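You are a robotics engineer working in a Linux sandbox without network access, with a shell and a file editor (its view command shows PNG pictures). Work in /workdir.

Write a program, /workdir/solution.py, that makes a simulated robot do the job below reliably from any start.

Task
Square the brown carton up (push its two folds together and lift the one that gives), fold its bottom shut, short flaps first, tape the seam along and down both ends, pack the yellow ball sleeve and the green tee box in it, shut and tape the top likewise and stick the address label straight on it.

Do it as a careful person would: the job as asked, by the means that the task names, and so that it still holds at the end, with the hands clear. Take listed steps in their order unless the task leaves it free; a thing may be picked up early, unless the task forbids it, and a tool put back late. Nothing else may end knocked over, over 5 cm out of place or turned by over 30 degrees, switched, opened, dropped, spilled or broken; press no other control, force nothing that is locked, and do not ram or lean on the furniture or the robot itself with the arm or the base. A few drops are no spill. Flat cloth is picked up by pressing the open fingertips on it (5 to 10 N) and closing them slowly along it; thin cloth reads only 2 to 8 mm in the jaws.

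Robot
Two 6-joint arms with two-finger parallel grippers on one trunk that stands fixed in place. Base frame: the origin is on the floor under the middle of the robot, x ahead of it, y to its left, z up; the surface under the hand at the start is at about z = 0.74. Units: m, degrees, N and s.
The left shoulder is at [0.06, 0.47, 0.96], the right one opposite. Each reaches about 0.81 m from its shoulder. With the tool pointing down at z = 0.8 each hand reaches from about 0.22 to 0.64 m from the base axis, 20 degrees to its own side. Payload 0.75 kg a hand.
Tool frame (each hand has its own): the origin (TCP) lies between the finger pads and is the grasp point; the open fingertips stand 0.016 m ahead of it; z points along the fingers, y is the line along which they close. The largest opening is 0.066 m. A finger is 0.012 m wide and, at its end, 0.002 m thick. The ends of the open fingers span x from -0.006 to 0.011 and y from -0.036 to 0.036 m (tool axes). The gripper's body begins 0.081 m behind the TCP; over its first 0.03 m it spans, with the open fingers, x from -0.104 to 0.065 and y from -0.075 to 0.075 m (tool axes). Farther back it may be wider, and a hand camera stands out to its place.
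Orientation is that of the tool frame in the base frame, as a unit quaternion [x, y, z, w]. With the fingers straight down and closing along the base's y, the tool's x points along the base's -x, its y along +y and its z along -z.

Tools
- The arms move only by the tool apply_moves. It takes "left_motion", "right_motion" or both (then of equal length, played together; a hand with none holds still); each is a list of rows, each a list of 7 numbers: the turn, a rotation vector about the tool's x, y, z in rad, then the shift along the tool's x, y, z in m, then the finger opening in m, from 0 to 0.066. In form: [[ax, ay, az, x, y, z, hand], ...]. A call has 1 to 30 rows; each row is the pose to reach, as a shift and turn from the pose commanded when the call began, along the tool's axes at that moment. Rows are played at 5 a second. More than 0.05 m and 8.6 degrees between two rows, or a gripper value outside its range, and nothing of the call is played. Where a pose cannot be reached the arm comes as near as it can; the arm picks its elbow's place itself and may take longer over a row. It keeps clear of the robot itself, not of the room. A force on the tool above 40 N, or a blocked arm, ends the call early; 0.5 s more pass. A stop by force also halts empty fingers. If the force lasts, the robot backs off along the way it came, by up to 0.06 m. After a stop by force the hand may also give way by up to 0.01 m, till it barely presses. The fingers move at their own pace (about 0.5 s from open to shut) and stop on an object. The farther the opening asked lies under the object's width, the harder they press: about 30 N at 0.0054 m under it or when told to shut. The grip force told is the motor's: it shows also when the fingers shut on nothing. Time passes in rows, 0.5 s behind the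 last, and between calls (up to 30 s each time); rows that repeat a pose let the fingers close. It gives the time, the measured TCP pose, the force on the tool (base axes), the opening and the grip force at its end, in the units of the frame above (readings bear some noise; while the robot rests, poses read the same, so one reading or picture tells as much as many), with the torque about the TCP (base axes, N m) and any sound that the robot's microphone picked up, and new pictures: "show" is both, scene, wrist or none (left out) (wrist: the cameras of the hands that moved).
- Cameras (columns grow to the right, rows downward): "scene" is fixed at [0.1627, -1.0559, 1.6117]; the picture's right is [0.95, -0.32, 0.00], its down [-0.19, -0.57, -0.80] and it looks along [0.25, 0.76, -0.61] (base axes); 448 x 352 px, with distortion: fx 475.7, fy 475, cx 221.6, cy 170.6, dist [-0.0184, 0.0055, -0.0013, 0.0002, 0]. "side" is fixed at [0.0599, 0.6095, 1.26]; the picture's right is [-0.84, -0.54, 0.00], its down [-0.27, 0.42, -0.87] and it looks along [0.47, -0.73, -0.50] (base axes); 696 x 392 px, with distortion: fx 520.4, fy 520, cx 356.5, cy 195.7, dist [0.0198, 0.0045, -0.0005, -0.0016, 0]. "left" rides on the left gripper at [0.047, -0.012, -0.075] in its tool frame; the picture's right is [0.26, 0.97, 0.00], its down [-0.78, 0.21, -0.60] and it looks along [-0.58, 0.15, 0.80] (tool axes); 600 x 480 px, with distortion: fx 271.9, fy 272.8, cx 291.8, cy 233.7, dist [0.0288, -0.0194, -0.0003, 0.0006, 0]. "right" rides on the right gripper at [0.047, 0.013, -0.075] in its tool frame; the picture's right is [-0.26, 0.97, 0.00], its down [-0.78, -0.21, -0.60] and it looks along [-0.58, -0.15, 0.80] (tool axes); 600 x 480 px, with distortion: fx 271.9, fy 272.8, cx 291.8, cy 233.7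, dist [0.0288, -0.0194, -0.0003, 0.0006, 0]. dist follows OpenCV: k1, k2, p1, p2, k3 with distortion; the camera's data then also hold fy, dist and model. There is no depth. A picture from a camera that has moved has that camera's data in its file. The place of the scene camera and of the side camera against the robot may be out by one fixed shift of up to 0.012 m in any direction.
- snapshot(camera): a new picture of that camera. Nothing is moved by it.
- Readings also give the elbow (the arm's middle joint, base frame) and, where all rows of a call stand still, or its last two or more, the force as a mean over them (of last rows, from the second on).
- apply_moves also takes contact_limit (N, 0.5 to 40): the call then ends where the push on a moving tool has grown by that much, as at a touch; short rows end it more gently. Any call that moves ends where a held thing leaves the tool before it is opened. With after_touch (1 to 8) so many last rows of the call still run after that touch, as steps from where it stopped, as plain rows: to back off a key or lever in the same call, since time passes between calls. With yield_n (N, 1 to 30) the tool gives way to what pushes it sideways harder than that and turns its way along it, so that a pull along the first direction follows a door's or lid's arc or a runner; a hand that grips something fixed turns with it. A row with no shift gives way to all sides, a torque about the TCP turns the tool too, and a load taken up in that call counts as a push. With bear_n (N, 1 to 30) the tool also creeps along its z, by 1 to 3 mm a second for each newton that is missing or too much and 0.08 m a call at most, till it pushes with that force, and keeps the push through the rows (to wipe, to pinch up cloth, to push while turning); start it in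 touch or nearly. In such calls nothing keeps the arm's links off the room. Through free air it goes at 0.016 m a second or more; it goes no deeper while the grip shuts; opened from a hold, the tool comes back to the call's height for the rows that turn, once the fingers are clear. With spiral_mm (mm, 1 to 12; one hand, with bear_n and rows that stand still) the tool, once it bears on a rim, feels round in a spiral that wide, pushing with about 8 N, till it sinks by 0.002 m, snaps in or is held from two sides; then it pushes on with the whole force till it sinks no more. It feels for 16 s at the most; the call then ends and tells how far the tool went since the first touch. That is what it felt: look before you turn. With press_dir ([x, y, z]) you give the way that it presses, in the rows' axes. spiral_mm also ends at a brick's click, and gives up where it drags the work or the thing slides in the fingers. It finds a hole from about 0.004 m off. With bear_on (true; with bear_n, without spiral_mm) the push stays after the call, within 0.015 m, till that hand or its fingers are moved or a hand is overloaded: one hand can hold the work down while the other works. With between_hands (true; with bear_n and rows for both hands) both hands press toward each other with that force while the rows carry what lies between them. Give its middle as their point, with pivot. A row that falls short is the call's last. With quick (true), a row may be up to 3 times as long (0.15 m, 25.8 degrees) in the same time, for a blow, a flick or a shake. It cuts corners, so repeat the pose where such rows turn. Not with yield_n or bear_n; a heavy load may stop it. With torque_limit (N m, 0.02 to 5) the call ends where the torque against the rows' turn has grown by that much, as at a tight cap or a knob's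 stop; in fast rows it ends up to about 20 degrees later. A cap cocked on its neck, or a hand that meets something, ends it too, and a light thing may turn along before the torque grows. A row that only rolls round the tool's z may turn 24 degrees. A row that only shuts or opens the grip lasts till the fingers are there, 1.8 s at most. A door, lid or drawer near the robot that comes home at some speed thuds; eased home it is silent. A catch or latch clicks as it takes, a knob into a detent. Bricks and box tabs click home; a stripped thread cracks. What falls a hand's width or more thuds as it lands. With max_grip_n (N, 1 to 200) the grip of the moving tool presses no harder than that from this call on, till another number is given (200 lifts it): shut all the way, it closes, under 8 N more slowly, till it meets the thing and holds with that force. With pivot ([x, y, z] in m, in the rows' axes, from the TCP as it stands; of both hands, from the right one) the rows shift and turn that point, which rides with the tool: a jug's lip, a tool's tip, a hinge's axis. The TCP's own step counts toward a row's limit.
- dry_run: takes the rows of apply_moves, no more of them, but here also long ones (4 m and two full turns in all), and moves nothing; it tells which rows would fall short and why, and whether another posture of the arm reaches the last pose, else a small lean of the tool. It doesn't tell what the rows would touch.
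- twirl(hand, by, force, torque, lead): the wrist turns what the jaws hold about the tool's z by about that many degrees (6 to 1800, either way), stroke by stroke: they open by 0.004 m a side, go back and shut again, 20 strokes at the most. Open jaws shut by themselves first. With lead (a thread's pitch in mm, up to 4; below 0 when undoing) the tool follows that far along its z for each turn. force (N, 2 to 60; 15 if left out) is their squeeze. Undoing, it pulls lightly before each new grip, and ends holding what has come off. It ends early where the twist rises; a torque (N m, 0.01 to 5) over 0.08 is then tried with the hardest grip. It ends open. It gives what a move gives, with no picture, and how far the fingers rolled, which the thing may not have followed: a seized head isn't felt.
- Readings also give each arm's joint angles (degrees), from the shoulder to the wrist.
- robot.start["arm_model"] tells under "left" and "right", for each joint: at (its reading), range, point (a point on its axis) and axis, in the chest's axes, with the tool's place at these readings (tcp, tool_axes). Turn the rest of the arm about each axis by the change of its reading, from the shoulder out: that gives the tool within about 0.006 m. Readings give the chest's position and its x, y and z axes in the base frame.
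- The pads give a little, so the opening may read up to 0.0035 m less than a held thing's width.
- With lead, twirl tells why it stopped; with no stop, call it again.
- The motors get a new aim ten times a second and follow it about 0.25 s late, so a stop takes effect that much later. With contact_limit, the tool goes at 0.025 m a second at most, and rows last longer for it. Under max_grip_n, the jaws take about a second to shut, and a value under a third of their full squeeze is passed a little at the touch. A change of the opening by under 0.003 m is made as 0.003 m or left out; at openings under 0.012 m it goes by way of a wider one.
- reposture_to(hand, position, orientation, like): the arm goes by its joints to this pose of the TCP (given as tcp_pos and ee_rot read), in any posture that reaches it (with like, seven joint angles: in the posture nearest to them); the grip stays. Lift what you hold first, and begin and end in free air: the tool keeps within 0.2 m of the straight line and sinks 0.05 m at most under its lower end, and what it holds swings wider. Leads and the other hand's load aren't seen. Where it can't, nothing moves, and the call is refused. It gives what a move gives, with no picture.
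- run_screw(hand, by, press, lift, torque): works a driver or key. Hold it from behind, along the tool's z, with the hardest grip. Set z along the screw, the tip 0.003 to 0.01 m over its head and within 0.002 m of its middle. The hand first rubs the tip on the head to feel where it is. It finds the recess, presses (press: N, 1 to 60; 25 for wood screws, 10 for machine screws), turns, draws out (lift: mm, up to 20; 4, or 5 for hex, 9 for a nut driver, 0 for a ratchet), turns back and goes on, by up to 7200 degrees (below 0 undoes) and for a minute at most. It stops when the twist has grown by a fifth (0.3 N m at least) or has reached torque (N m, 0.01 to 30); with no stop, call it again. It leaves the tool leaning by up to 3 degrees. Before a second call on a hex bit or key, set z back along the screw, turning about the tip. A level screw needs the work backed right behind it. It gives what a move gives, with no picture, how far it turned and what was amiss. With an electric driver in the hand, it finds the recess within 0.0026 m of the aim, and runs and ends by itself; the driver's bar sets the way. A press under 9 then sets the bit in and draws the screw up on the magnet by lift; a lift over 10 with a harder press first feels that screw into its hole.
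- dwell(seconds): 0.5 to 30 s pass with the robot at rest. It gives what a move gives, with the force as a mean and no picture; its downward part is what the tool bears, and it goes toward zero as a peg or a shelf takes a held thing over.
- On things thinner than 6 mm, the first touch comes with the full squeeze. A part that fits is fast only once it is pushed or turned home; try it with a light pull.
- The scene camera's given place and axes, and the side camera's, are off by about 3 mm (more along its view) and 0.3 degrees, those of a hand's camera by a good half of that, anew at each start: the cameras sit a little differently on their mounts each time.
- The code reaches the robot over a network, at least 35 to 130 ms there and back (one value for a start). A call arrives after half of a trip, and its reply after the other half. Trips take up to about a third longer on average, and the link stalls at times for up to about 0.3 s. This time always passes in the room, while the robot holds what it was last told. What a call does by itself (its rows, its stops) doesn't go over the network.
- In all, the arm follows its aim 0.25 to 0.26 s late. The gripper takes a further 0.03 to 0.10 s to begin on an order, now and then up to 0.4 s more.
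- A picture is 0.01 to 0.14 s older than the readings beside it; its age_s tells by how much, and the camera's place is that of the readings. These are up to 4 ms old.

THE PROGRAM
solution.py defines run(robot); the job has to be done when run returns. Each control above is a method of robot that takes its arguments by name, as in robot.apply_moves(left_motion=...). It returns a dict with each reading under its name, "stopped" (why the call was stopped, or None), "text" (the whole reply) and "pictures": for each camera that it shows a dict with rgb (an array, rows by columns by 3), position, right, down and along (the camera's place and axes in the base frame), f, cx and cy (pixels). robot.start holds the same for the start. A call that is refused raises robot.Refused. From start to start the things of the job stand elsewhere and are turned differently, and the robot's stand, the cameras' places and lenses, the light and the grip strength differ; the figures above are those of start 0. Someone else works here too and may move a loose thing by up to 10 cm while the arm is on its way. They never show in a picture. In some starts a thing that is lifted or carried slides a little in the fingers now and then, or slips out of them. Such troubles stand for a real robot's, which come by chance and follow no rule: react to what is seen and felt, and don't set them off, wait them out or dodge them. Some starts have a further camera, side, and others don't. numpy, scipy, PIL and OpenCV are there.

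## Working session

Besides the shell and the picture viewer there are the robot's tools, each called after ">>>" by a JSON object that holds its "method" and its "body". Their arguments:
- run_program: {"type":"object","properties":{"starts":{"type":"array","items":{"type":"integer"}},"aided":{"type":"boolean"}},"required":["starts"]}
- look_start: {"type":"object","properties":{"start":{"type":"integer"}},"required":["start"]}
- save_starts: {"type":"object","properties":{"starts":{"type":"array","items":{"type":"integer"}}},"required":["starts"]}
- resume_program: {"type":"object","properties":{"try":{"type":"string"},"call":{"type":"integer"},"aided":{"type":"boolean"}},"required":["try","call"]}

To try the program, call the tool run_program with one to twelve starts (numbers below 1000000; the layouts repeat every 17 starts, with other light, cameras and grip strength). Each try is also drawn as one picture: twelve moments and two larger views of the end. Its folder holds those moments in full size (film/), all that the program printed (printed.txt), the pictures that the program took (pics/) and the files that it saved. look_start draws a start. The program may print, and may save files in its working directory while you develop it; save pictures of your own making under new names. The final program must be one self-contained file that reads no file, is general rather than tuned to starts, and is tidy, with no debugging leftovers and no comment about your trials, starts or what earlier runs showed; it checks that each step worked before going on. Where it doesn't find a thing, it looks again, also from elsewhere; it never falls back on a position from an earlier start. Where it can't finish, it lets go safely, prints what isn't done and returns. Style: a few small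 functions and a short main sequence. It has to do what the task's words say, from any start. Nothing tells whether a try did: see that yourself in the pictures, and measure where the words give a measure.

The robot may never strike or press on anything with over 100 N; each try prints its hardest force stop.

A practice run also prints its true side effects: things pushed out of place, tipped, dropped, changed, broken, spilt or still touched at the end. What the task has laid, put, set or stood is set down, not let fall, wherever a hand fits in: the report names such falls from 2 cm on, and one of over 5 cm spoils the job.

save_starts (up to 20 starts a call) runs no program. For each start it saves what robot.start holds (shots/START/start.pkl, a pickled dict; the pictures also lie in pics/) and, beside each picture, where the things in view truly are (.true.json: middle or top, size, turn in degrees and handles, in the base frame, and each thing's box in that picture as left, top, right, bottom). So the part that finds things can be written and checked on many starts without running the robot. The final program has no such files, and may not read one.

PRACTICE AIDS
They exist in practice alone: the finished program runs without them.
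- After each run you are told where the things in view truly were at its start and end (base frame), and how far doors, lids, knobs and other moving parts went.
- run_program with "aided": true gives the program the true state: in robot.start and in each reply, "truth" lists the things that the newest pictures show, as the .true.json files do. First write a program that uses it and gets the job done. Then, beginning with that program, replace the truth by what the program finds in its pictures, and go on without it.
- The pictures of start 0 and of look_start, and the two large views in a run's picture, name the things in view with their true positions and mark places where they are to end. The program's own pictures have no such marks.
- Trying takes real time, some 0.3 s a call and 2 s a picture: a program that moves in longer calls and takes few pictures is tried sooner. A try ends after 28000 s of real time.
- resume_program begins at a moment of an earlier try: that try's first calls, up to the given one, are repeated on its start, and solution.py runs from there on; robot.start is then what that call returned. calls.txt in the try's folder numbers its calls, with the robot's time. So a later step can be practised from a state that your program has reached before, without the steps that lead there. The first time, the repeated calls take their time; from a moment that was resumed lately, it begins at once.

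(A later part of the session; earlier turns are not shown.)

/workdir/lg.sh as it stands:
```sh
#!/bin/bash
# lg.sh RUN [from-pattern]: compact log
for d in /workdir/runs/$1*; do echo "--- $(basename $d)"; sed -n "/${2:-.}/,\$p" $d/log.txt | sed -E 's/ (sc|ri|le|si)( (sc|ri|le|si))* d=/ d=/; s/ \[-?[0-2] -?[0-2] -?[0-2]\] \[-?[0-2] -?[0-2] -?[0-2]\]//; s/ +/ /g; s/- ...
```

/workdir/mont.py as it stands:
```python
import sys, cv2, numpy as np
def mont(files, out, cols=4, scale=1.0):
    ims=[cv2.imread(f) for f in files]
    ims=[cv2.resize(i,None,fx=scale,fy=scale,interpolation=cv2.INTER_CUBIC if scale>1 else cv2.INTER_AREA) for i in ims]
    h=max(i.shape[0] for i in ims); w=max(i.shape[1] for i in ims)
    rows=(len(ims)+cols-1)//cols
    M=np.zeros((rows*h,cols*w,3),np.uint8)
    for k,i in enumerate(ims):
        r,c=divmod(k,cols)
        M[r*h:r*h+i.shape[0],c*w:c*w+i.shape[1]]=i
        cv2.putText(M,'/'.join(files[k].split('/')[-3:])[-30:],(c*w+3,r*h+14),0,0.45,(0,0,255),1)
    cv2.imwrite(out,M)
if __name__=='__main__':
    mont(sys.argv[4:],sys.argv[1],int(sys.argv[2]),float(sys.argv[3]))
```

```bash
cd /workdir/new; sed -n '/^def on_handle/,/^def rolling/p' e_steps.py; sed -n '/^def on_label/,$p' e_steps.py
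```

```text
def on_handle(lean):
    """The tool's pose in the gun's frame, with the jaws over the front of the handle."""
    return pose([-0.055, -0.018, -0.003], axes(tilt(X, lean), y=Y))


TIPPED = inv(moved(on_handle(38), [-0.006, 0, -0.002]))
HANDLE_MIDDLE, HANDLE_END = np.array([-0.075, -0.018, 0]), np.array([-0.13, -0.018, 0])
FROM_ABOVE = list(product(range(-45, 46, 15), (1, -1)))


def over_handle(T, spot, lean, k):
    """The tool's pose with the jaws over a spot of the gun's handle, whichever way up the gun lies at T."""
    level = min(T[:3, 1], T[:3, 2], key=lambda axis: abs(axis[2]))
    return pose(at(T, spot), rot(level, lean) @ axes(-Z, y=k * level))


def lead(rig, gun, *goals):
    """Take the lying gun by its handle and lead it, without lifting it, to the first of these poses that it can get to."""
    def path(lean, k, rank):
        held = inv(gun.T) @ over_handle(gun.T, HANDLE_MIDDLE, lean, k)
        return from_above(gun.T @ held, *[moved(gun.placed(T).T, 0.002 * Z) @ held for T in steps(gun.T, [goals[rank]], 0.05, 12)])

    *grip, rank = rig.right.begin(path, [(*grip, rank) for grip in FROM_ABOVE for rank in range(len(goals))], gun, 0.055,
                                  margin=0.004, dislike=lambda lean, k, rank: abs(lean) / 100 + 2 * rank)
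    _, taken, *rest = path(*grip, rank)
    rig.right.grasp(taken, 200, 0.012, 0.04)
    rig.right.move(*rest, step=0.008)
    gun.become(gun.placed(goals[rank]))
    rig.right.let_go(0.055)


def turn_over(rig, gun, middle):
    """Lift the gun by its handle's end, so that it hangs between the pads, swing it on past upright and lay it on its plate."""
    arm = rig.right

    def lifting(lean, k, nearer):
        T = over_handle(gun.T, HANDLE_END, lean, k)
        return from_above(moved(T, 0.006 * Z), moved(T, 0.3 * Z + nearer * unit((SHOULDER["right"] - T[:3, 3]) * [1, 1, 0])))

    def lowering(lean, place):
        arc = (0.06, 0.3, 60), (0.17, 0.3, 0), (0.17, 0.24, 0), (0.1, 0.23, 0), (0.04, 0.2, 0), (0, 0.16, 0), (0, 0.004, 0)
        return [moved(over_handle(place, HANDLE_END + ahead * X, lean + back, k), up * Z) for ahead, up, back in arc]

    lean, k, nearer = arm.begin(lifting, [(*grip, nearer) for grip in FROM_ABOVE for nearer in (0, 0.08, 0.16)], gun, 0.045)
    _, taken, hanging = lifting(lean, k, nearer)
    arm.grasp(taken, 200, 0.012, 0.026)
    arm.take(gun)
    arm.move(hanging, step=0.012)
    arm.in_hand = pose(R=hanging[:3, :3].T @ axes(np.cross(gun.T[:3, 1], Z), x=-Z)) @ pose(-HANDLE_END)
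    lean, place = arm.begin(lowering, product((-50, -35, -20), [gun.placed(pose(middle, rot(Z, a)), floor=TABLE).T for a in (0, -30, 30)]))
    arm.leave(place)
    arm.move(*lowering(lean, place), step=0.01)
    arm.let_go(0.045)


def put_back(rig, gun):
    """Get the gun to lie at its place, also if it has fallen on its back or on an edge."""
    if rig.right.held:
        put_down(rig.right, rig.gun_place)
    middle = [rig.near_edge + 0.2, -0.48, TABLE]
    for _ in range(6):
        if distance(gun.T, rig.gun_place) < 0.03 and angle(gun.T, rig.gun_place) < 12:
            return
        if gun.T[2, 2] > 0.5:
            lead(rig, gun, rig.gun_place, blend(gun.T, rig.gun_place, 0.5), pose(middle, gun.T[:3, :3]))
        elif gun.T[2, 2] > -0.5:
            rolled = swung(gun.T, rot(np.cross(gun.T[:3, 2], Z), 48))
            lead(rig, gun, rolled, *[pose(middle, rot(Z, a) @ gun.T[:3, :3]) for a in (-bearing(gun.T[:, 0]) / 2, 0)])
        else:
            turn_over(rig, gun, middle)
        seek(rig, gun, [rig.right])
    raise Failed("the gun does not get back to its place")


def take_gun(rig, gun):
    """Take the gun by its handle; as it is lifted, it tips till the handle's end bears on the hand.

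    Its place is where it first lay, or where someone else has put it since."""
    arm = rig.right

    def path(lean, glance):
        return [gun.T @ on_handle(glance) @ pose([0.035, 0, -0.153]), moved(gun.T @ on_handle(lean), 0.1 * Z), gun.T @ on_handle(lean)]

    put_back(rig, gun)
    _, above, taken = path(*arm.begin(path, product((34, 26, 18, 10), (0, 25)), gun, 0.045, margin=0.002,
                                      dislike=lambda lean, glance: glance / 25 - lean / 40))
    arm.move(above)
    if distance(gun.T, rig.gun_place) > 0.035:
        rig.gun_place = gun.T
    arm.grasp(taken, 200, 0.012, 0.026)
    arm.take(gun)
    arm.origin, arm.in_hand = rig.gun_place, TIPPED
    arm.move(moved(taken, 0.12 * Z), step=0.01)


def rolling(rig, x, z, lean=0.0, pry=0.0):
def on_label(sway, k):
    """The tool's pose in the label's frame, with the jaws over the label's free end."""
    R = rot(Y, 15) @ rot(Z, -sway)
    return tool(PINCHED + 0.018 * np.sin(np.radians(sway)) * Y, R @ X, y=k * R @ Z)


def label_place(carton, arm):
    """On the near long flap, with the label's free end toward the hand that lays it."""
    return carton.T @ pose([0, 0.039, TOP], rot(Z, 90 - 90 * SIGN[arm.side]))


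def peeling(feeder, *grip):
    T = feeder.T @ on_label(*grip)
    return [backed(T, 0.05), T, *[moved(T, feeder.T[:3, :3] @ by) for by in ([-0.003, 0, 0.015], [-0.023, 0, 0.045], [-0.05, 0, 0.1])]]


def laying(place, grip, height, ahead=0.0):
    """The tool's pose while it lowers the label to a place, far end first."""
    return place @ pose(PINCHED + [ahead, 0, height], rot(Y, 8)) @ pose(-PINCHED) @ on_label(*grip)


def plan_label(rig, feeder):
    """The hand and the grip that best serve to peel and to lay the label, and where the carton is out of their way."""
    carton = rig.carton.placed(rig.bench)

    def to_peel(arm, grip, *things):
        with supposing(rig, things=[feeder, rig.gun, *things]):
            return arm.choose(partial(peeling, feeder), [grip], feeder, rig.furniture + rig.boxes(), margin=0.02)[0]

    def to_lay(arm, grip):
        path = [laying(label_place(carton, arm), grip, height) for height in (0.09, 0.005)]
        return arm.choose(lambda: path, work=rig.carton, boxes=rig.furniture + feeder.boxes() + carton.boxes())[0]

    def aside(place):
        return (to_peel(arm, grip, carton.placed(place)) + distance(place, carton.T)
                + lacking(gap(carton.placed(place).boxes(), rig.boxes(rig.carton)), 0.03))

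    arm, grip = min([(arm, (-SIGN[arm.side] * sway, k)) for arm in rig.arms for sway in (-10, 0, 10, 20) for k in (1, -1)],
                    key=lambda way: to_peel(*way) + to_lay(*way))
    return arm, grip, min([moved(carton.T, -SIGN[arm.side] * y * Y) for y in np.arange(0, -0.34, -0.02)], key=aside)


def peel(rig, feeder, arm, grip):
    """Take the label by its free end and peel it off; it then droops from the jaws."""
    arm.begin(partial(peeling, feeder), [grip], feeder, 0.024)
    _, taken, *peeled = peeling(feeder, *grip)
    arm.grasp(taken, 200, -1, 0.003)
    arm.take(Thing("label", WHITE, feeder.bright).placed(feeder.T, floor=None))
    arm.in_hand = arm.in_hand @ pose(PINCHED, rot(Y, 19)) @ pose(-PINCHED)
    arm.move(*peeled, step=0.005)
    return arm.held


def lay(rig, carton, arm, grip):
    """Lower the label on to its place, allowing for how it is seen to hang in the jaws."""
    label = arm.held
    if not label:
        raise Failed("the label is lost")
    arm.begin(lambda: [laying(label_place(carton, arm), grip, height) for height in (0.09, 0.005)], work=carton)
    arm.move(laying(label_place(carton, arm), grip, 0.045))
    with suppress(Failed):
        rig.locate(label, carton, reach=(0.025, 0.025, 0.2))
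    place = label_place(carton, arm)
    off = inv(place) @ label.T
    aimed = place @ inv(pose(off[:3, 3] * [1, 1, 0], rot(Z, bearing(off[:, 0]))))
    arm.move(laying(aimed, grip, 0.045), laying(aimed, grip, 0.025, 0.004), laying(aimed, grip, 0.005), step=0.005)
    arm.leave(place, place[2, 3])


def press_on(rig, label, arm):
    """Hold the label's far half down while the other hand lets go, and press it on from end to end."""
    other, along = arm.other, label.T[:3, 0]

    def pad(x, lean, k):
        return label.T @ tool(np.array([x, 0, 0.003]), tilt(-X, lean), y=k * Y)

    option = arm.begin(lambda *option: from_above(pad(0.03, *option), pad(0, *option)), product((25, 35), (1, -1)), rig.carton,
                       0.028, look=False)
    offset = arm.press(-6 * Z, pad(0.03, *option))
    with suppress(Failed):
        other.move(*[moved(other.aim, 0.004 * Z)] * 2, grip=0.008)
    other.move(moved(other.aim, -0.03 * along), step=0.004, grip=0.008)
    other.shift(0.05 * (Z - along))
    other.watch(rig.carton)
    for x in np.linspace(0.04, -0.04, 7):
        arm.push = np.zeros(3)
        arm.move(moved(arm.aim, 0.006 * Z), moved(pad(x, *option), offset + 0.006 * Z))
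        arm.push = -8 * Z
        arm.move(*[moved(pad(x, *option), offset)] * 2)
    arm.lift_off()
    arm.watch(rig.carton)


def label_carton(rig, carton):
    arm, grip, aside = plan_label(rig, rig.feeder)
    attempt(slide, rig, carton, aside, arm.other)
    arm.other.watch(carton)
    label = attempt(peel, rig, rig.feeder, arm, grip)
    attempt(slide, rig, carton, rig.bench, arm.other, arms=[arm.other])
    arm.other.watch(carton)
    attempt(lay, rig, carton, arm, grip, arms=[arm.other])
    press_on(rig, label, arm.other)
    rig.locate(label, carton)
    if abs(label.T[:3, 0] @ carton.T[:3, 1]) > np.sin(np.radians(8)):
        raise Failed("the label lies askew")


# ---------------------------------------------------------------- where to work

def turning_room(place):
    return [(place @ pose(0.13 * Z, rot(Z, a)), np.array([0.127, 0.034, 0.13])) for a in range(0, 180, 30)]


def carton_room(place):
    return carried(place, [block([-0.108, -0.078, 0], [0.108, 0.078, 0.18])])


def best_place(rig, fixed, room, wish, weights, labour=lambda place: 0):
    """The place near the wished one where the standing carton has its room(place), stays on the table and is easy to work on."""
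    def cost(place):
        return (lacking(gap(room(place), fixed), 0.025) + lacking(place[0, 3] - rig.near_edge - 0.07, 0.035)
                + np.abs(place[:2, 3] - wish) @ weights)

    places = [standing(*wish + shift[:2]) for shift in grid(np.arange(-0.12, 0.1, 0.01), np.arange(-0.1, 0.04, 0.01))]
    return min(sorted(places, key=cost)[:36], key=lambda place: cost(place) + labour(place))


def flipping_cost(rig, place):
    """What it takes to turn the carton over here, also if it should stand a little farther out."""
    carton = rig.carton.placed(moved(place, 0.006 * X), skew=90.0, upper=np.full(4, 90.0))
    return squeezing_cost(rig, *flipping(carton, moved(place, 0.006 * X)))


def squaring_room(rig, flat):
    """What the flat carton sweeps on its way to where it lies, and what it sweeps as it is squared there."""
    way = [pose(blend(rig.carton.T, flat.T, drawn)[:3, 3], blend(rig.carton.T, flat.T, swung_by)[:3, :3])
           for drawn, swung_by in ((0.3, 0), (0.6, 0.3), (1, 0.5))]
    return ([box for T in way for box in flat.placed(T).boxes()],
            [box for skew in (flat.skew, 90, 135) for box in flat.skewed(skew).boxes()])


def squaring_cost(rig, fixed, place):
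    flat = rig.carton.placed(place)
    cost = sum(lacking(gap(boxes, fixed), 0.02) for boxes in squaring_room(rig, flat))
    cost += lacking(min(at(place, [x, 0, 0.04])[0] for x in (-0.2, 0.2)) - rig.near_edge, 0.02)
    cost += angle(place, rig.carton.T) / 100 + distance(place, rig.bench)
    cost += sum(lacking(LONGEST_LEVER - lever(flat, side), 0.04) for side in SIDES)
    for arm, skew, path, options in (
            (rig.left, 45, lambda k: [at_low_fold(flat, 0.012, 0, 0, k)], [(-1,), (1,)]),
            (rig.left, 90, lambda: [on_upper_wall(flat, 90, "left")], [()]),
            (rig.right, 90, lambda: [at_high_fold(flat, skew, 0.012) for skew in (0, 45, 90)], [()]),
            (rig.right, 135, lambda: [on_upper_wall(flat, skew, "right") for skew in (80, 135)], [()]),
            (rig.right, 80, partial(carrying, flat.skewed(80), rig.standing_place), CARRYING[:10])):
        if cost > 4:
            return np.inf
        cost += arm.choose(path, options, boxes=fixed + flat.skewed(skew).boxes(), margin=0.02)[0]
    return cost


def plan_places(rig):
    """Choose where the carton is folded and taped, stood up, squared, and packed, and what room all that takes."""
    fixed = rig.furniture[1:] + rig.feeder.boxes() + rig.gun.boxes()
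    rig.gun_place = rig.gun.T
    places = [pose(p, rot(Z, a) @ axes(-X, x=Y)) for a in range(-20, 41, 10)
              for p in grid(np.arange(0.32, 0.52, 0.02), np.arange(-0.32, -0.09, 0.025))]
    with supposing(rig, things=[rig.feeder, rig.gun]):
        rig.bench = best_place(rig, fixed, turning_room, np.array([0.41, -0.04]), (2, 4), partial(flipping_cost, rig))
        rig.standing_place = moved(rig.bench, -0.04 * Y)
        rig.squaring_place = min(places, key=partial(squaring_cost, rig, fixed))
    rig.packing_place = best_place(rig, fixed, carton_room, np.array([rig.bench[0, 3], 0.03]), (2, 12))
    flat = rig.carton.placed(rig.squaring_place)
    rig.work_room = (turning_room(rig.bench) + carton_room(rig.packing_place) + sum(squaring_room(rig, flat), [])
                     + carried(rig.bench, [block([0, -0.06, 0], [0.32, 0.06, 0.1])])
                     + carried(flat.T @ flat.wall(2), [block([-0.25, 0, -0.06], [0, 0.1, 0.06])]))


def clear_bench(rig, _):
    plan_places(rig)
    for thing in sorted((rig.sleeve, rig.tees), key=partial(effort, rig.left)):
        attempt(park, rig, thing)
    rig.left.watch(rig.carton)
```

```bash
cd /workdir; W=210 ./lg.sh 114_start74 '== 4' | head -50; W=170 ./lg.sh 117_start100 '== 2' | head -60
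```

```text
--- 114_start74
== 4 square #181 t=263 cpu=80
 #190 see slide/drag 0.96 d=1 [447 -284] 68 sk 2 err [-3 -2 0] 0 w2
 r slide/drag cost 0.25 (0 0 0 -45) [ 24 26 100 5 53 68]
 #192 press r slide/drag [0 0 1] [-6. -2. 15.]
 #199 see slide/drag 0.93 d=68 [393 -230] 56 sk 2 err [-3 -1 0] 0 w2
 #206 see slide/drag 0.91 d=1 [394 -232] 56 sk 2 err [-3 -2 0] 0 w2
 r slide/drag cost 0.07 (0 0 0 -45) [ 34 23 105 5 51 78]
 #208 press r slide/drag [0 0 1] [-3. -2. 15.]
 #215 see slide/drag 0.92 d=18 [370 -204] 58 sk 2 err [-3 -3 0] 0 w2
 #224 see slide/drag 0.89 d=2 [370 -204] 58 sk 2 err [-3 -2 0] 0 w2
 l slide/drag cost 0.83 (0.14 0.03 30 -45) [ 60 49 64 -15 37 17]
 #232 see slide/drag 0.87 d=3 [370 -206] 58 sk 2 err [-4 -4 0] 0 w2
 r slide/drag cost 0.09 (0.14 0.03 0 0) [ 37 2 138 5 39 36]
 #234 press l slide/drag [0 0 1] [-3. 6. 9.]
 #235 press r slide/drag [0 0 0] [-2. -1. 13.]
 #243 see slide/drag 0.98 d=65 [376 -206] 76 sk 2 err [-5 -4 0] 0 w2
 #250 see slide/drag 0.95 d=2 [377 -206] 76 sk 2 err [-4 -4 0] 0 w2
 l slide/drag cost 0.68 (0.14 0.03 30 -90) [ 54 47 69 22 41 -56]
 #257 see slide/drag 0.95 d=0 [378 -206] 76 sk 2 err [-3 -4 0] 0 w2
 r slide/drag cost 0.06 (0.14 0.03 0 45) [ 27 5 133 5 40 -19]
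 #259 press l slide/drag [0 0 1] [-4. 7. 10.]
 #260 press r slide/drag [0 0 -1] [-2. -2. 11.]
 #268 see slide/drag 0.92 d=70 [379 -207] 78 sk 2 err [-4 -2 0] 0 w2
 #274 see slide/drag 0.92 d=1 [379 -207] 78 sk 2 err [-4 -2 0] 0 w2
 l slide/drag cost 0.66 (0.14 0.08 15 -90) [ 61 46 65 5 55 -38]
 #281 see slide/drag 0.95 d=2 [378 -209] 78 sk 2 err [-4 -3 0] 0 w2
 r slide/drag cost 0.04 (0.14 0.03 0 45) [ 25 5 133 5 40 -21]
 #284 press l slide/drag [0 0 -3] [-1. 4. 11.]
 #285 press r slide/drag [0 0 0] [-1. 0. 12.]
 #292 see slide/drag 0.94 d=69 [379 -209] 78 sk 2 err [-4 -3 0] 0 w2
 #298 see slide/drag 0.92 d=1 [379 -209] 78 sk 2 err [-4 -2 0] 0 w2
 l slide/drag cost 0.63 (0.14 0.08 15 -90) [ 61 46 65 5 55 -38]
 #305 see slide/drag 0.95 d=1 [379 -210] 78 sk 2 err [-4 -3 0] 0 w2
 r slide/drag cost 0.05 (0.14 0.03 0 45) [ 25 5 133 5 40 -21]
 #308 press l slide/drag [0 0 -2] [-3. 8. 16.]
 #309 press r slide/drag [0 0 -1] [-2. -1. 12.]
 #317 see slide/drag 0.89 d=65 [380 -210] 80 sk 2 err [-3 -1 0] 0 w2
 #323 see slide/drag 0.92 d=1 [380 -211] 79 sk 2 err [-3 -1 0] -1 w2
 l slide/drag cost 0.63 (0.14 0.03 30 -45) [ 64 44 73 -20 33 24]
 #329 see slide/drag 0.95 d=1 [380 -211] 79 sk 2 err [-3 -1 0] -1 w2
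 r slide/drag cost 0.06 (0.14 0.08 0 45) [ 31 0 140 5 38 -15]
 #332 press l slide/drag [0 0 2] [ 0. 0. 5.]
 #333 press r slide/drag [0 0 0] [-2. -2. 16.]
 #340 see slide/drag 0.94 d=65 [380 -213] 80 sk 2 err [-4 -3 0] 0 w2
 #346 see slide/drag 0.96 d=1 [381 -213] 80 sk 2 err [-4 -2 0] 0 w2
 l slide/drag cost 0.54 (0.14 0.08 15 -90) [ 62 47 63 4 56 -37]
 #353 see slide/drag 0.96 d=1 [381 -213] 80 sk 2 err [-4 -2 0] 0 w2
 r slide/drag cost 0.06 (0.14 0.08 0 0) [ 30 1 140 5 38 29]
 #356 press l slide/drag [0 0 -3] [-5. 10. 17.]
--- 117_start100
== 2 park ball sleeve #109 t=174 cpu=60
 #113 see park/pick ball sleeve 1.0 d=1 [490 140] -48 err [6 2 0] -1 tilt 0
 l park/pick cost 0.06 (0 0 0 0.02) [ 36 45 62 4 75 -13]
 #116 grasp l park/pick w=44.9 f=14
 l park/put_down cost 0.41 () [15 52 39 4 90 14]
 #126 see clear_bench/park ball sleeve 0.99 d=5 [606 308] 1 err [6 1 0] 0 tilt 0
== 3 park tee box #127 t=196 cpu=63
 #135 see park/pick tee box 0.9 d=3 [450 -11] 65 err [4 0 0] 0 tilt 0
 l park/pick cost 1.55 (0.5 30 180 0.02) [ 38 57 47 35 71 -86]
 #138 grasp l park/pick w=48.6 f=14
 l park/put_down cost 0.12 () [ 31 30 88 -22 41 47]
 #149 see clear_bench/park tee box 1.0 d=4 [0 0 3] [0 0 0] [578 223] 179 err [8 2 0] 0 tilt 0
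places [450 -40] [460 30] [420 -120] 90 [606 308] 1 [578 223] 179
== 4 square #152 t=228 cpu=68
 #160 see slide/drag 0.99 d=4 [559 -306] 112 sk 2 err [6 0 0] 0 w2
 r slide/drag cost 0.17 (0 0 0 135) [ 18 42 71 1 68 -117]
 #162 press r slide/drag [0 0 0] [-6. -2. 12.]
 #169 see slide/drag 0.98 d=33 [503 -257] 111 sk 2 err [6 1 0] -1 w2
 #176 see slide/drag 0.95 d=2 [504 -258] 111 sk 2 err [6 0 0] -1 w2
 r slide/drag cost 0.16 (0 0 0 135) [ 26 36 82 1 63 -110]
 #178 press r slide/drag [0 0 0] [-5. -2. 12.]
 #185 see slide/drag 0.98 d=9 [457 -175] 111 sk 2 err [5 0 0] 0 w2
 #193 see slide/drag 0.98 d=2 [457 -176] 111 sk 2 err [6 -1 0] 0 w2
 l slide/drag cost 0.71 (0.14 0.03 30 -45) [54 44 72 -5 36 14]
 #203 see slide/drag 0.98 d=1 [458 -175] 111 sk 2 err [7 0 0] 0 w2
 r slide/drag cost 0.04 (0.14 0.03 0 45) [ 20 38 78 1 65 -26]
 #205 press l slide/drag [0 0 1] [-5. 5. 12.]
 #206 press r slide/drag [0 0 1] [-4. -1. 17.]
 #214 see slide/drag 0.96 d=7 [424 -121] 89 sk 2 err [6 2 0] -1 w2
 #220 see square/push_folds 0.99 d=1 [424 -122] 89 sk 2 err [6 1 0] -1 w2
 l square/push_folds cost 0.08 (0 0 1) [ 32 37 98 72 41 -22]
 #229 see square/push_folds 0.97 d=1 [424 -122] 89 sk 2 err [6 0 0] -1 w2
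 r square/push_folds cost 0.16 () [ 3 23 119 54 51 -127]
 #231 press l square/push_folds [0 0 1] [-7. 8. 12.]
 #232 press r square/push_folds [0 0 0] [-6. -3. 11.]
 #255 LOST square/overbend [0.33, 0.26, 0.28, 0.12] sc ri le si err [-33 -59 0] -1 w46
 l square/overbend cost 0.09 () [ 41 30 71 34 60 -62]
Beginning a step anew, as the is not to be seen.
 #266 see 0.26 0.35 0.43 0.97 d=76 [463 -40] 90 sk 46 err [5 2 0] 0 w46
 why: 16 of 20 options have postures
 why: 0.08 (35 -20 -1) body furniture1 3 front -6
 why: 0.09 (22 -10 -1) body furniture1 -10 front -6
 #278 see square/carry 0.98 d=2 [464 -38] 90 sk 46 err [6 3 0] 0 w46
 r square/carry cost 2.83 (35 -20 -1) [ 72 13 133 77 -40 62]
 #281 grasp r square/carry w=3.4 f=18
 #291 see square/push_folds 0.28 0.6 0.6 0.62 d=56 [0 0 -2] [1 0 3] [374 -97] 88 sk 36 err [23 11 -17] -4 w36
 #297 see square/push_folds 0.59 0.6 0.35 0.61 d=18 [372 -101] 92 sk 35 err [17 8 -17] 0 w36
 #303 see square/push_folds 0.62 0.61 0.6 0.61 d=5 [371 -104] 92 sk 35 err [15 5 -17] 0 w36
 l square/push_folds cost 0.08 (0 0 1) [ 37 30 113 86 34 -33]
 #307 travel/repose heard: thud
 #314 LOST square/push_folds [0.06, 0.0, 0.0, 0.0] sc ri le si err [129 4 614] 13 w-
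 r square/push_folds cost 0.18 () [ 12 4 121 47 58 -108]
Beginning a step anew, as the is not to be seen.
 #325 LOST [0.02, 0.0, 0.01, 0.03, 0.0, 0.04, 0.0, 0.0, 0.0] sc ri le si err [129 4 614] 13 w-
 #333 LOST [0.04, 0.11, 0.07, 0.0, 0.0, 0.0, 0.02, 0.11, 0.19] sc ri le si err [129 4 614] 13 w-
 #342 LOST [0.06, 0.24, 0.03, 0.27, 0.0, 0.0, 0.0, 0.15, 0.22] sc ri le si err [129 4 614] 13 w-
 #352 LOST [0.1, 0.05, 0.07, 0.13, 0.0, 0.0, 0.0, 0.03, 0.17] sc ri le si err [108 -41 614] 13 w-
 #359 LOST [0.09, 0.18, 0.05, 0.18, 0.05, 0.03, 0.08, 0.21, 0.15] sc ri le si err [308 -41 614] 13 w-
 #366 LOST [0.1, 0.17, 0.12, 0.21, 0.0, 0.0, 0.0, 0.19, 0.19] sc ri le si err [108 209 614] 13 w-
```

```bash
cd /workdir; d=runs/114_start74; head -8 $d/log.txt | cut -c1-200; ls $d/pics | awk -F_ '$1>=0' | sed -n '1,4p'; ls $d/pics | wc -l; W=210 ./lg.sh 114_start74 '== 4' | sed -n '50,80p'; sed -n '283,293p' $d/calls.txt | cut -c1-200; grep -n '^LENGTH\|^WIDTH\|^FLAP\|^CARD\|^TOP\|^HEIGHT' new/*.py | head
```

```text
edges 0.246 0.347 clutter ['[647 -628 744 883 -199 1019]'] [0.05, 0.91, 0.17, 0.96, 0.13, 0.95, 0.19, 0.95, 0.14, 0.99, 0.12, 0.98, 0.17, 0.92, 0.02, 0.92]
   carton [446 -285 746] 68 err [-4 -2 -0] -0 w2
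   ball sleeve [308 37 763] 135 err [-6 -2 0] 0 tilt 0
   tee box [455 26 755] 69 err [-4 -2 0] 1 tilt 0
   label feeder [558 -4 815] -9 err [-4 -3 0] -0 tilt 
   tape gun [464 -666 769] 38 err [-3 -1 0] 0 tilt 0
== 1 clear the bench #108 t=148 cpu=39
== 2 park ball sleeve #109 t=180 cpu=69
000_left.json
000_left.png
000_right.json
000_right.png
958
 #356 press l slide/drag [0 0 -3] [-5. 10. 17.]
 #357 press r slide/drag [0 0 -1] [ 1. -2. 6.]
 #365 see slide/drag 0.94 d=64 [381 -213] 80 sk 2 err [-4 -1 0] 0 w2
Beginning a step anew, as the does not slide into place.
 #377 see 0.97 d=3 [380 -216] 80 sk 2 err [-4 -4 0] 0 w2
 #386 see slide/drag 0.94 d=1 [380 -215] 80 sk 2 err [-4 -3 0] 0 w2
 l slide/drag cost 0.70 (0.14 0.03 30 -45) [ 64 45 72 -20 34 25]
 #395 see slide/drag 0.96 d=1 [381 -215] 80 sk 2 err [-3 -3 0] 0 w2
 r slide/drag cost 0.06 (0.14 0.03 0 0) [ 17 13 121 5 44 16]
 #397 press l slide/drag [0 0 1] [-4. 8. 12.]
 #398 press r slide/drag [0 0 0] [-3. -2. 16.]
 #406 see slide/drag 0.98 d=8 [363 -198] 91 sk 2 err [-4 -4 0] 0 w2
 #414 see square/push_folds 0.99 d=1 [363 -197] 91 sk 2 err [-4 -3 0] 0 w2
 l square/push_folds cost 0.11 (0 0 1) [ 48 37 99 72 27 -20]
 #424 see square/push_folds 0.99 d=2 [363 -198] 91 sk 2 err [-4 -4 0] 0 w2
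 r square/push_folds cost 0.16 () [ -12 18 129 53 52 -141]
 #427 press l square/push_folds [0 0 3] [ 0. 1. 0.]
 #428 press r square/push_folds [0 0 0] [-5. -1. 11.]
 #451 see square/overbend 0.99 d=12 [1 -1 -3] [-1 1 -1] [361 -130] 91 sk 94 err [-4 -2 0] 0 w93
 l square/overbend cost 0.08 () [ 55 33 67 20 52 -49]
 #454 press l square/overbend [0 0 2] [-3. 5. 7.]
 #456 press r square/overbend [0 0 0] [-2. -4. 16.]
 #470 see square 0.99 d=9 [360 -153] 91 sk 78 err [-5 -2 0] 0 w78
== 5 stand_up #471 t=563 cpu=109
 #482 see stand_up/carry 0.98 d=1 [360 -153] 91 sk 79 err [-5 -3 0] 0 w78
 r stand_up/carry cost 1.05 (22 -10 1) [100 7 143 -75 70 59]
 #485 grasp r stand_up/carry w=10.8 f=19
== 6 shut its bottom #490 t=589 cpu=110
== 7 shut_right #491 t=590 cpu=110
 #499 see shut_right/crease_short 0.94 d=6 [381 -102] 89 sk 77 [0 3 0 1] err [-2 -1 0] -1 w77
 r shut_right/crease_short cost -1.68 (0.035 -30 1 48) [ 51 1 101 -24 66 70]
283 360.5 s apply_moves
284 361.4 s apply_moves
285 364.8 s apply_moves
286 366.5 s apply_moves
287 368.7 s apply_moves
288 370.8 s apply_moves
289 371.9 s dwell
290 371.9 s snapshot
291 372.0 s snapshot
292 372.0 s snapshot
293 374.1 s reposture_to
new/d_things.py:12:LENGTH, WIDTH, HEIGHT, FLAP, CARD = 0.21, 0.15, 0.101, 0.0755, 0.003
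new/d_things.py:13:TOP = HEIGHT / 2 + CARD
new/d_things.py:20:FLAPPING = RACKING + np.r_[np.zeros(7), [6] * 4]
```

```bash
cd /workdir; d=runs/114_start74; grep -n 'slide/drag cost' $d/log.txt | cut -c1-120 | sed -n '3,20p'; ls $d/pics | grep png | grep -E '^(2[6-9][0-9])' | tr '\n' ' '
```

```text
40:  l slide/drag cost 0.83 (0.14 0.03 30 -45) [ 60  49  64 -15  37  17]
42:  r slide/drag cost 0.09 (-0.14 0.03 0 0) [ 37   2 138   5  39  36]
47:  l slide/drag cost 0.68 (0.14 0.03 30 -90) [ 54  47  69  22  41 -56]
49:  r slide/drag cost 0.06 (-0.14 0.03 0 45) [ 27   5 133   5  40 -19]
54:  l slide/drag cost 0.66 (0.14 0.08 15 -90) [ 61  46  65   5  55 -38]
56:  r slide/drag cost 0.04 (-0.14 0.03 0 45) [ 25   5 133   5  40 -21]
61:  l slide/drag cost 0.63 (0.14 0.08 15 -90) [ 61  46  65   5  55 -38]
63:  r slide/drag cost 0.05 (-0.14 0.03 0 45) [ 25   5 133   5  40 -21]
68:  l slide/drag cost 0.63 (0.14 0.03 30 -45) [ 64  44  73 -20  33  24]
70:  r slide/drag cost 0.06 (-0.14 0.08 0 45) [ 31   0 140   5  38 -15]
75:  l slide/drag cost 0.54 (0.14 0.08 15 -90) [ 62  47  63   4  56 -37]
77:  r slide/drag cost 0.06 (-0.14 0.08 0 0) [ 30   1 140   5  38  29]
84:  l slide/drag cost 0.70 (0.14 0.03 30 -45) [ 64  45  72 -20  34  25]
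86:  r slide/drag cost 0.06 (-0.14 -0.03 0 0) [ 17  13 121   5  44  16]
292:  r slide/drag cost 0.16 (0 0 0 -90) [ 48  30  73   5  76 137]
302:  r slide/drag cost 0.25 (0 0 0 -90) [ 43  21  88   5  70 132]
265_scene.png 266_right.png 267_left.png 268_side.png 272_scene.png 273_right.png 274_left.png 275_side.png 279_scene.png 280_right.png 281_left.png 282_side.png 290_scene.png 291_right.png 292_left.png 293_side.png 296_scene.png 297_right.png 298_left.png 299_side.png 
```

```bash
cd /workdir; d=runs/114_start74/pics; python3 mont.py /tmp/m.png 2 1 $d/290_scene.png $d/293_side.png $d/291_right.png $d/292_left.png
```

```text
(no output)
```

View /tmp/m.png

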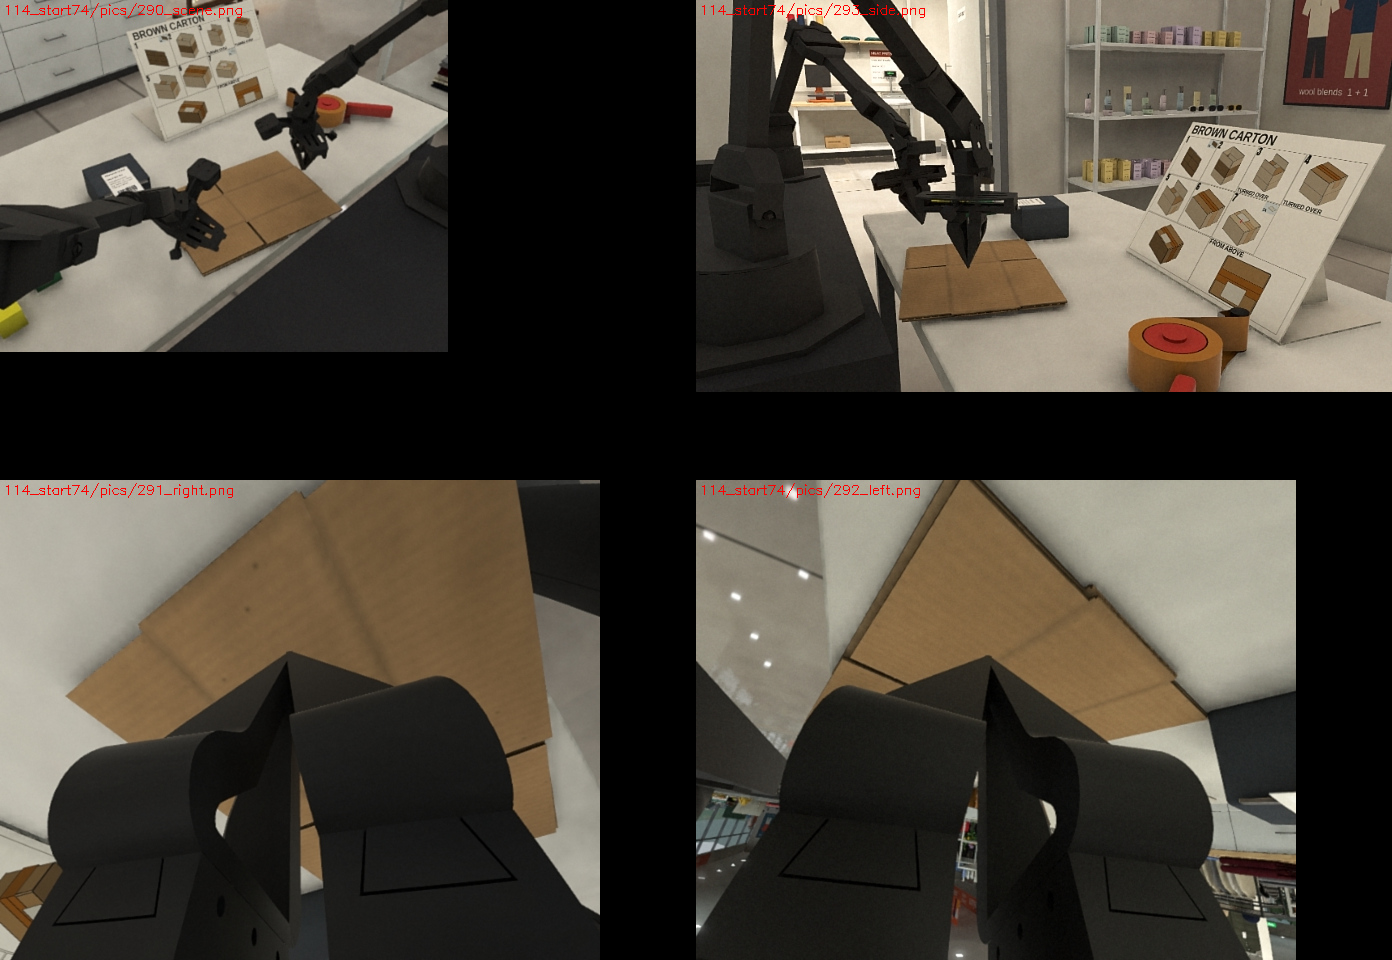

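```bash
cd /workdir; d=runs/117_start101; head -6 $d/log.txt | cut -c1-130; W=170 ./lg.sh 117_start101 | grep -n -A14 'held thing left' | head -40; ls $d/pics | grep png | grep -E '^(72[0-9])' | tr '\n' ' '; sed -n '/^class Gun/,/^def /p' new/d_things.py; sed -n '/^class Thing/,/^class Carton/p' new/d_things.py
```

```text
edges 0.254 0.303 clutter ['[558 -648 798 869 -54 1018]'] [0.01, 0.94, 0.17, 1.0, 0.21, 0.99, 0.04, 0.98, 0.14, 1.0, 0.3, 1.0, 0.2
   carton [423 -400 746] 119 err [4 0 -0] -0 w2
   ball sleeve [392 81 763] -120 err [3 2 0] 0 tilt 0
   tee box [517 -138 755] -100 err [4 1 0] -1 tilt 0
   label feeder [607 -99 815] 9 err [3 1 0] -0 tilt 0
   tape gun [478 -674 769] -12 err [4 0 0] 1 tilt 0
74: #377 STOP shut_right/pinch_short stopped in row 3 (right hand): the held thing left the tool; the commanded pose is now the measured one
75: #378 STOP shut_right/pinch_short stopped in row 2 (right hand): the held thing left the tool; the commanded pose is now the measured one
76-== 8 shut_left #382 t=504 cpu=88
77- #391 see shut_left/hold 0.95 d=6 [401 -27] 90 sk 88 [-6 90 -1 -3] err [3 0 0] 0 w87 b -1 122 0 -2
78- r shut_left/hold cost 0.10 (30 -1) [ 43 -1 102 25 59 -52]
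79- #394 grasp r shut_left/hold w=2.5 f=20
80- #406 see shut_left/push_short 0.94 d=8 [397 -35] 90 sk 89 [-6 90 -1 -2] err [4 1 0] -1 w87 b -1 101 0 -1
81- l shut_left/push_short cost 0.30 (18 15 -1) [ 39 20 80 25 85 -146]
82- #420 see shut_left/bend_long 0.94 d=14 [401 -42] 89 sk 88 [90 90 -1 -2] err [4 0 0] 0 w87 b 100 96 0 -1
83- r shut_left/bend_long cost 0.15 (90 -1) [ 10 31 102 99 84 53]
84- #423 grasp r shut_left/bend_long w=2.5 f=20
85-== 9 shut_long #430 t=567 cpu=92
86- #435 see shut_long/bend_long 0.88 d=8 [404 -43] 87 sk 88 [90 90 -1 30] err [4 2 0] 0 w87 b 81 95 0 32
87- r shut_long/bend_long cost 0.14 (90 1) [ 15 13 138 106 83 31]
88- #438 grasp r shut_long/bend_long w=2.5 f=20
89- #447 see shut_long/on_flaps 0.72 0.36 0.73 d=12 [406 -38] 90 sk 91 [90 90 59 28] err [3 1 0] 0 w92 b 87 95 60 19
--
99: #478 STOP upend/travel stopped in row 30 (right hand): the held thing left the tool; the commanded pose is now the measured one
100- r tape_strip/upend cost 1.48 ([504 -361 1045]) [ 20 -7 116 -37 27 -127]
101:Beginning a step anew, as a move ended early (stopped in row 30 (right hand): the held thing left the tool; the commanded pose is now the measured one).
102- #486 see tape tape gun 0.1 0.25 0.13 0.69 0.12 0.18 0.23 0.27 d=356 [339 -591] 94 
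103- #494 see put_back/turn_over tape gun 0.74 0.03 0.13 0.48 d=6 [337 -589] 96 err [4 3 -3] 0 tilt 176
104- r put_back/turn_over cost 0.11 (15 1 0.16) [-48 24 106 12 63 37]
105- #497 grasp r put_back/turn_over w=21.7 f=33
106- r put_back/turn_over cost 0.52 (-35 [454 -480 769]) [ -3 11 78 -13 113 -31]
107- #509 see take_gun/put_back tape gun 0.96 d=12 [445 -485] 31 
108- #515 see put_back/lead tape gun 0.96 d=4 [447 -486] 31 err [5 -1 0] 1 tilt 0
109- r put_back/lead cost 0.07 (0 1 0) [-12 12 122 1 47 -39]
110- #518 grasp r put_back/lead w=21.7 f=33
111- #528 see take_gun/put_back tape gun 0.97 d=10 [477 -669] -10 
112- #536 see tape_strip/take_gun tape gun 0.96 d=5 [476 -670] -11 err [3 0 0] 0 tilt 0
113- r tape_strip/take_gun cost 0.54 (34 0) [-32 10 105 1 66 -17]
114- #540 grasp r tape_strip/take_gun w=21.7 f=33
115- #543 press l tape/tape_strip [0 0 -3] [ 0. 0. 18.]
--
150: #700 STOP upend/travel stopped in row 9 (right hand): the held thing left the tool; the commanded pose is now the measured one
151- r tape_strip/upend cost 1.48 ([504 -358 1045]) [ 22 -7 115 -41 30 -121]
152:Beginning a step anew, as a move ended early (stopped in row 9 (right hand): the held thing left the tool; the commanded pose is now the measured one).
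153- #708 see tape tape gun 0.2 0.28 0.69 0.19 0.21 0.29 0.7 0.25 d=327 [571 -418] 91 
154- why: 39 of 42 options have postures
720_right.png 721_left.png 722_side.png class Gun(Thing):
    """Its frame has x from the handle to the head and z up, while it lies on its plate as it should."""

    def __init__(self):
        roll = [(pose(ROLL, rot(Z, a)), np.array([0.0505, 0.0135, 0.0235])) for a in range(0, 180, 30)]
        handle, head = block([-0.1515, -0.0275, -0.014], [-0.027, -0.0075, 0.013]), block([0.06, -0.063, -0.029], [0.154, -0.02, 0.029])
        tape, plate = (pose([0.11, 0, 0], rot(Z, -48)), np.array([0.057, 0.002, 0.025])), block([-0.039, -0.045, -0.029], [0.08, 0.016, -0.025])
        super().__init__("tape gun", RUST, [handle, *roll], [head], [(RED, [handle])], [head, tape, plate], mass=0.45)

    def guises(self):
        return [self.placed(pose(self.T[:3, 3], rot(Z, bearing(self.T[:, 0])) @ rot(Y, -pitch) @ rot(X, roll)))
                for pitch, roll in ((0, 0), (4.3, 180), (21, -90), (7, 90))]


def label_feeder():
class Thing:
    """Something made of boxes, told by the colour of all but the `dull` ones and by `marks`, each a colour and boxes.

    No outline shows against its `vague` boxes. Unless it is held, it rests at the height `floor`."""

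    def __init__(self, name, colour, boxes, dull=(), marks=(), vague=(), mass=0.0):
        self.name, self.colour, self.bright, self.dull, self.marks = name, colour, list(boxes), list(dull), marks
        self.T, self.floor, self.spread, self.vague, self.mass = np.eye(4), TABLE, SLIDING, vague, mass

    def parts(self):
        return self.bright + self.dull

    def boxes(self):
        return carried(self.T, self.parts())

    def looks(self):
        return carried(self.T, self.bright)

    def patches(self):
        return [(self.colour, self.looks()), *[(colour, carried(self.T, boxes)) for colour, boxes in self.marks]]

    def grounded(self):
        if self.floor:
            self.T = moved(self.T, (self.floor - corners(self.boxes())[:, 2].min()) * Z)
        return self

    def placed(self, T, **changes):
        """A copy of it at another pose."""
        other = copy.copy(self)
        vars(other).update(changes, T=T)
        return other.grounded()

    def become(self, other):
        vars(self).update(vars(other))

    def guises(self):
        """Copies of it in the other states in which a mishap may leave it."""
        return []

    def varied(self, x, **changes):
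        return self.placed(swung(moved(self.T, x[:3]), turned(x[3:6])), **changes)


def standing(x, y):
    return pose([x, y, TABLE], axes(Z, x=Y))


class Carton(Thing):
```

```bash
cd /workdir; d=runs/117_start101; W=170 ./lg.sh 117_start101 | sed -n '153,166p'; grep -n 'see\|LOST' $d/log.txt | sed -n '/#70[0-9]\|#7[12][0-9]/p' | cut -c1-30; ls $d/pics | grep png | tail -12 | tr '\n' ' '; f=$(ls $d/pics/*_side.png | tail -1); g=$(ls $d/pics/*_right.png | tail -1); python3 mont.py /tmp/m.png 2 1 $f $g
```

```text
 #708 see tape tape gun 0.2 0.28 0.69 0.19 0.21 0.29 0.7 0.25 d=327 [571 -418] 91 
 why: 39 of 42 options have postures
 why: 0.05 (0 1 0) body furniture2 -65 front tape gun -11 front furniture2 -68
 why: 0.05 (0 1 1) body furniture2 -65 front tape gun -10 front furniture2 -68
 r put_back/lead cost inf None False
Beginning a step anew, as the right hand has no room for its work.
 #717 see tape tape gun 0.62 0.61 0.6 0.48 0.92 d=190 [556 -428] 111 
 why: 24 of 42 options have postures
 why: 0.04 (0 -1 2) body furniture2 -55 front tape gun -9 front furniture2 -61
 why: 0.06 (15 -1 2) body tape gun -2 body furniture2 -47 front tape gun -13 front furniture2 -55
 r put_back/lead cost inf None False
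Beginning a step anew, as the right hand has no room for its work.
 #725 see tape tape gun 0.93 d=0 [555 -429] 111 
 why: 24 of 42 options have postures
152:  #708 see tape tape gun 0
158:  #717 see tape tape gun 0
164:  #725 see tape tape gun 0
763_right.png 764_side.png 770_scene.png 771_right.png 772_side.png 778_scene.png 779_right.png 780_side.png 782_scene.png 783_right.png 784_left.png 785_side.png 
```

View /tmp/m.png

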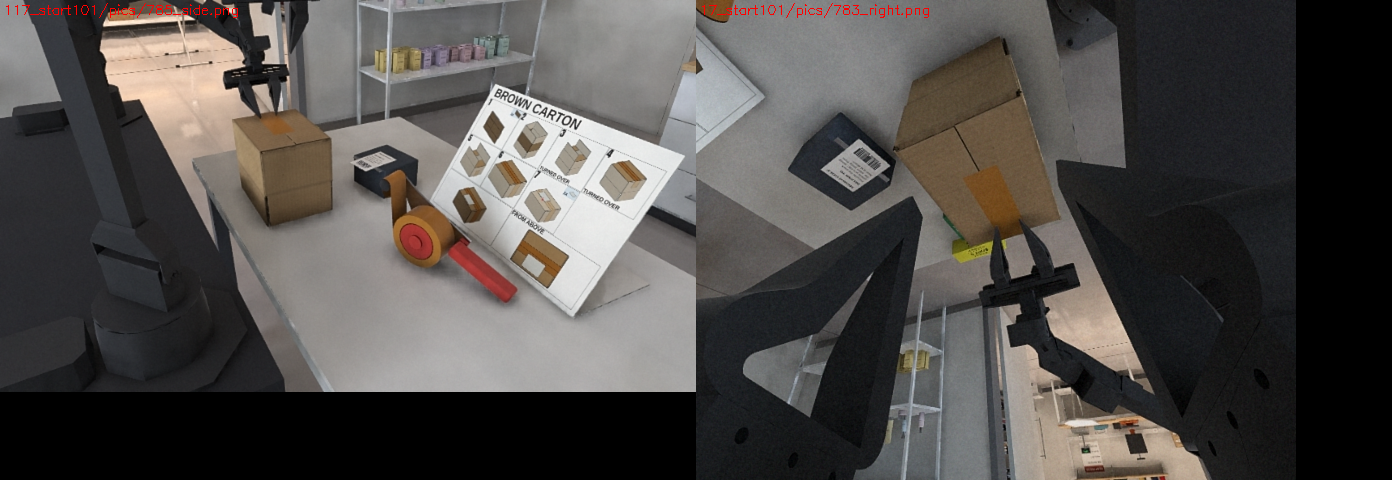

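```bash
cd /workdir; d=runs/117_start90; head -6 $d/log.txt | cut -c1-130; grep places $d/log.txt; W=170 ./lg.sh 117_start90 'stick the label' | head -12; grep -n '^SIGN\|^ROLL\|^SHOULDER' new/*.py; sed -n '/^def supposing/,/^def /p' new/*.py | head -20; sed -n '/^def lacking/,/^def /p' new/*.py | head; sed -n '/^def hold_shut/,/^def flipping/p' new/e_steps.py
```

```text
edges 0.200 0.404 clutter ['[652 -368 743 771 50 1028]'] [0.05, 0.7, 0.7, 0.7, 0.08, 0.78, 0.78, 0.08, 0.82, 0.05, 0.79, 0.88, 0.0
   carton [480 -246 746] 90 err [-2 2 -0] -0 w2
   ball sleeve [284 146 763] -111 err [-1 3 0] 0 tilt 0
   tee box [376 70 755] -88 err [-2 2 0] -1 tilt 0
   label feeder [487 19 815] 3 err [-2 1 0] -0 tilt 0
   tape gun [515 -580 769] -6 err [-3 4 0] 1 tilt 0
places [350 -130] [330 30] [360 -220] 100 [491 253] 0 [491 344] 0
--- 117_start90
== 33 stick the label on #1127 t=1452 cpu=196
== 34 slide #1128 t=1454 cpu=196
 why: 0 of 16 options have postures
 l slide/drag cost inf None False
Beginning a step anew, as the left hand has no room for its work.
 #1141 see label_carton 0.87 d=3 [352 -127] 90 sk 90 err [-4 1 2] 0 w90 t 96 90 90 90
 why: 0 of 16 options have postures
 l slide/drag cost inf None False
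Beginning a step anew, as the left hand has no room for its work.
 #1156 see label_carton 0.88 d=1 [353 -128] 90 sk 90 err [-4 1 2] 0 w90 t 96 90 90 90
 why: 0 of 16 options have postures
new/a_geom.py:173:SIGN = {"left": -1.0, "right": 1.0}
new/a_geom.py:174:SHOULDER = {"left": np.array([0.06, 0.47, 0.96]), "right": np.array([0.06, -0.47, 0.96])}
new/d_things.py:15:ROLL, ROLLER, ROLLER_RADIUS = np.array([0.036, 0.008, -0.001]), np.array([0.1415, -0.0505, 0]), 0.012
def supposing(owner, **changes):
    """Plan for a while as if these attributes had other values."""
    before = {name: getattr(owner, name) for name in changes}
    vars(owner).update(changes)
    yield
    vars(owner).update(before)


# ---------------------------------------------------------------- geometry

def unit(v):
def lacking(room, wanted):
    """A cost for having less room than is wanted."""
    return (max(wanted - room, 0) / wanted) ** 2


def first_hit(boxes, origin, rays):
def hold_shut(rig, carton):
    press_flaps(rig, carton, on_flaps(rig, carton, ((0, 0.05), (0, 0.003)))[1])


def tape(rig, carton):
    """Tape the seam in two halves, with a half turn of the carton between them."""
    carton.spread = RACKING
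    attempt(tape_strip, rig, rig.gun, arms=[rig.right])
    rig.left.lift_off()
    rig.left.watch(carton)
    attempt(turn, rig, carton)
    carton.T = carton.T @ pose(R=rot(Z, 180))
    attempt(hold_shut, rig, carton)
    attempt(tape_strip, rig, rig.gun, arms=[rig.right])
    rig.left.lift_off()


def flipping(carton, place):
```

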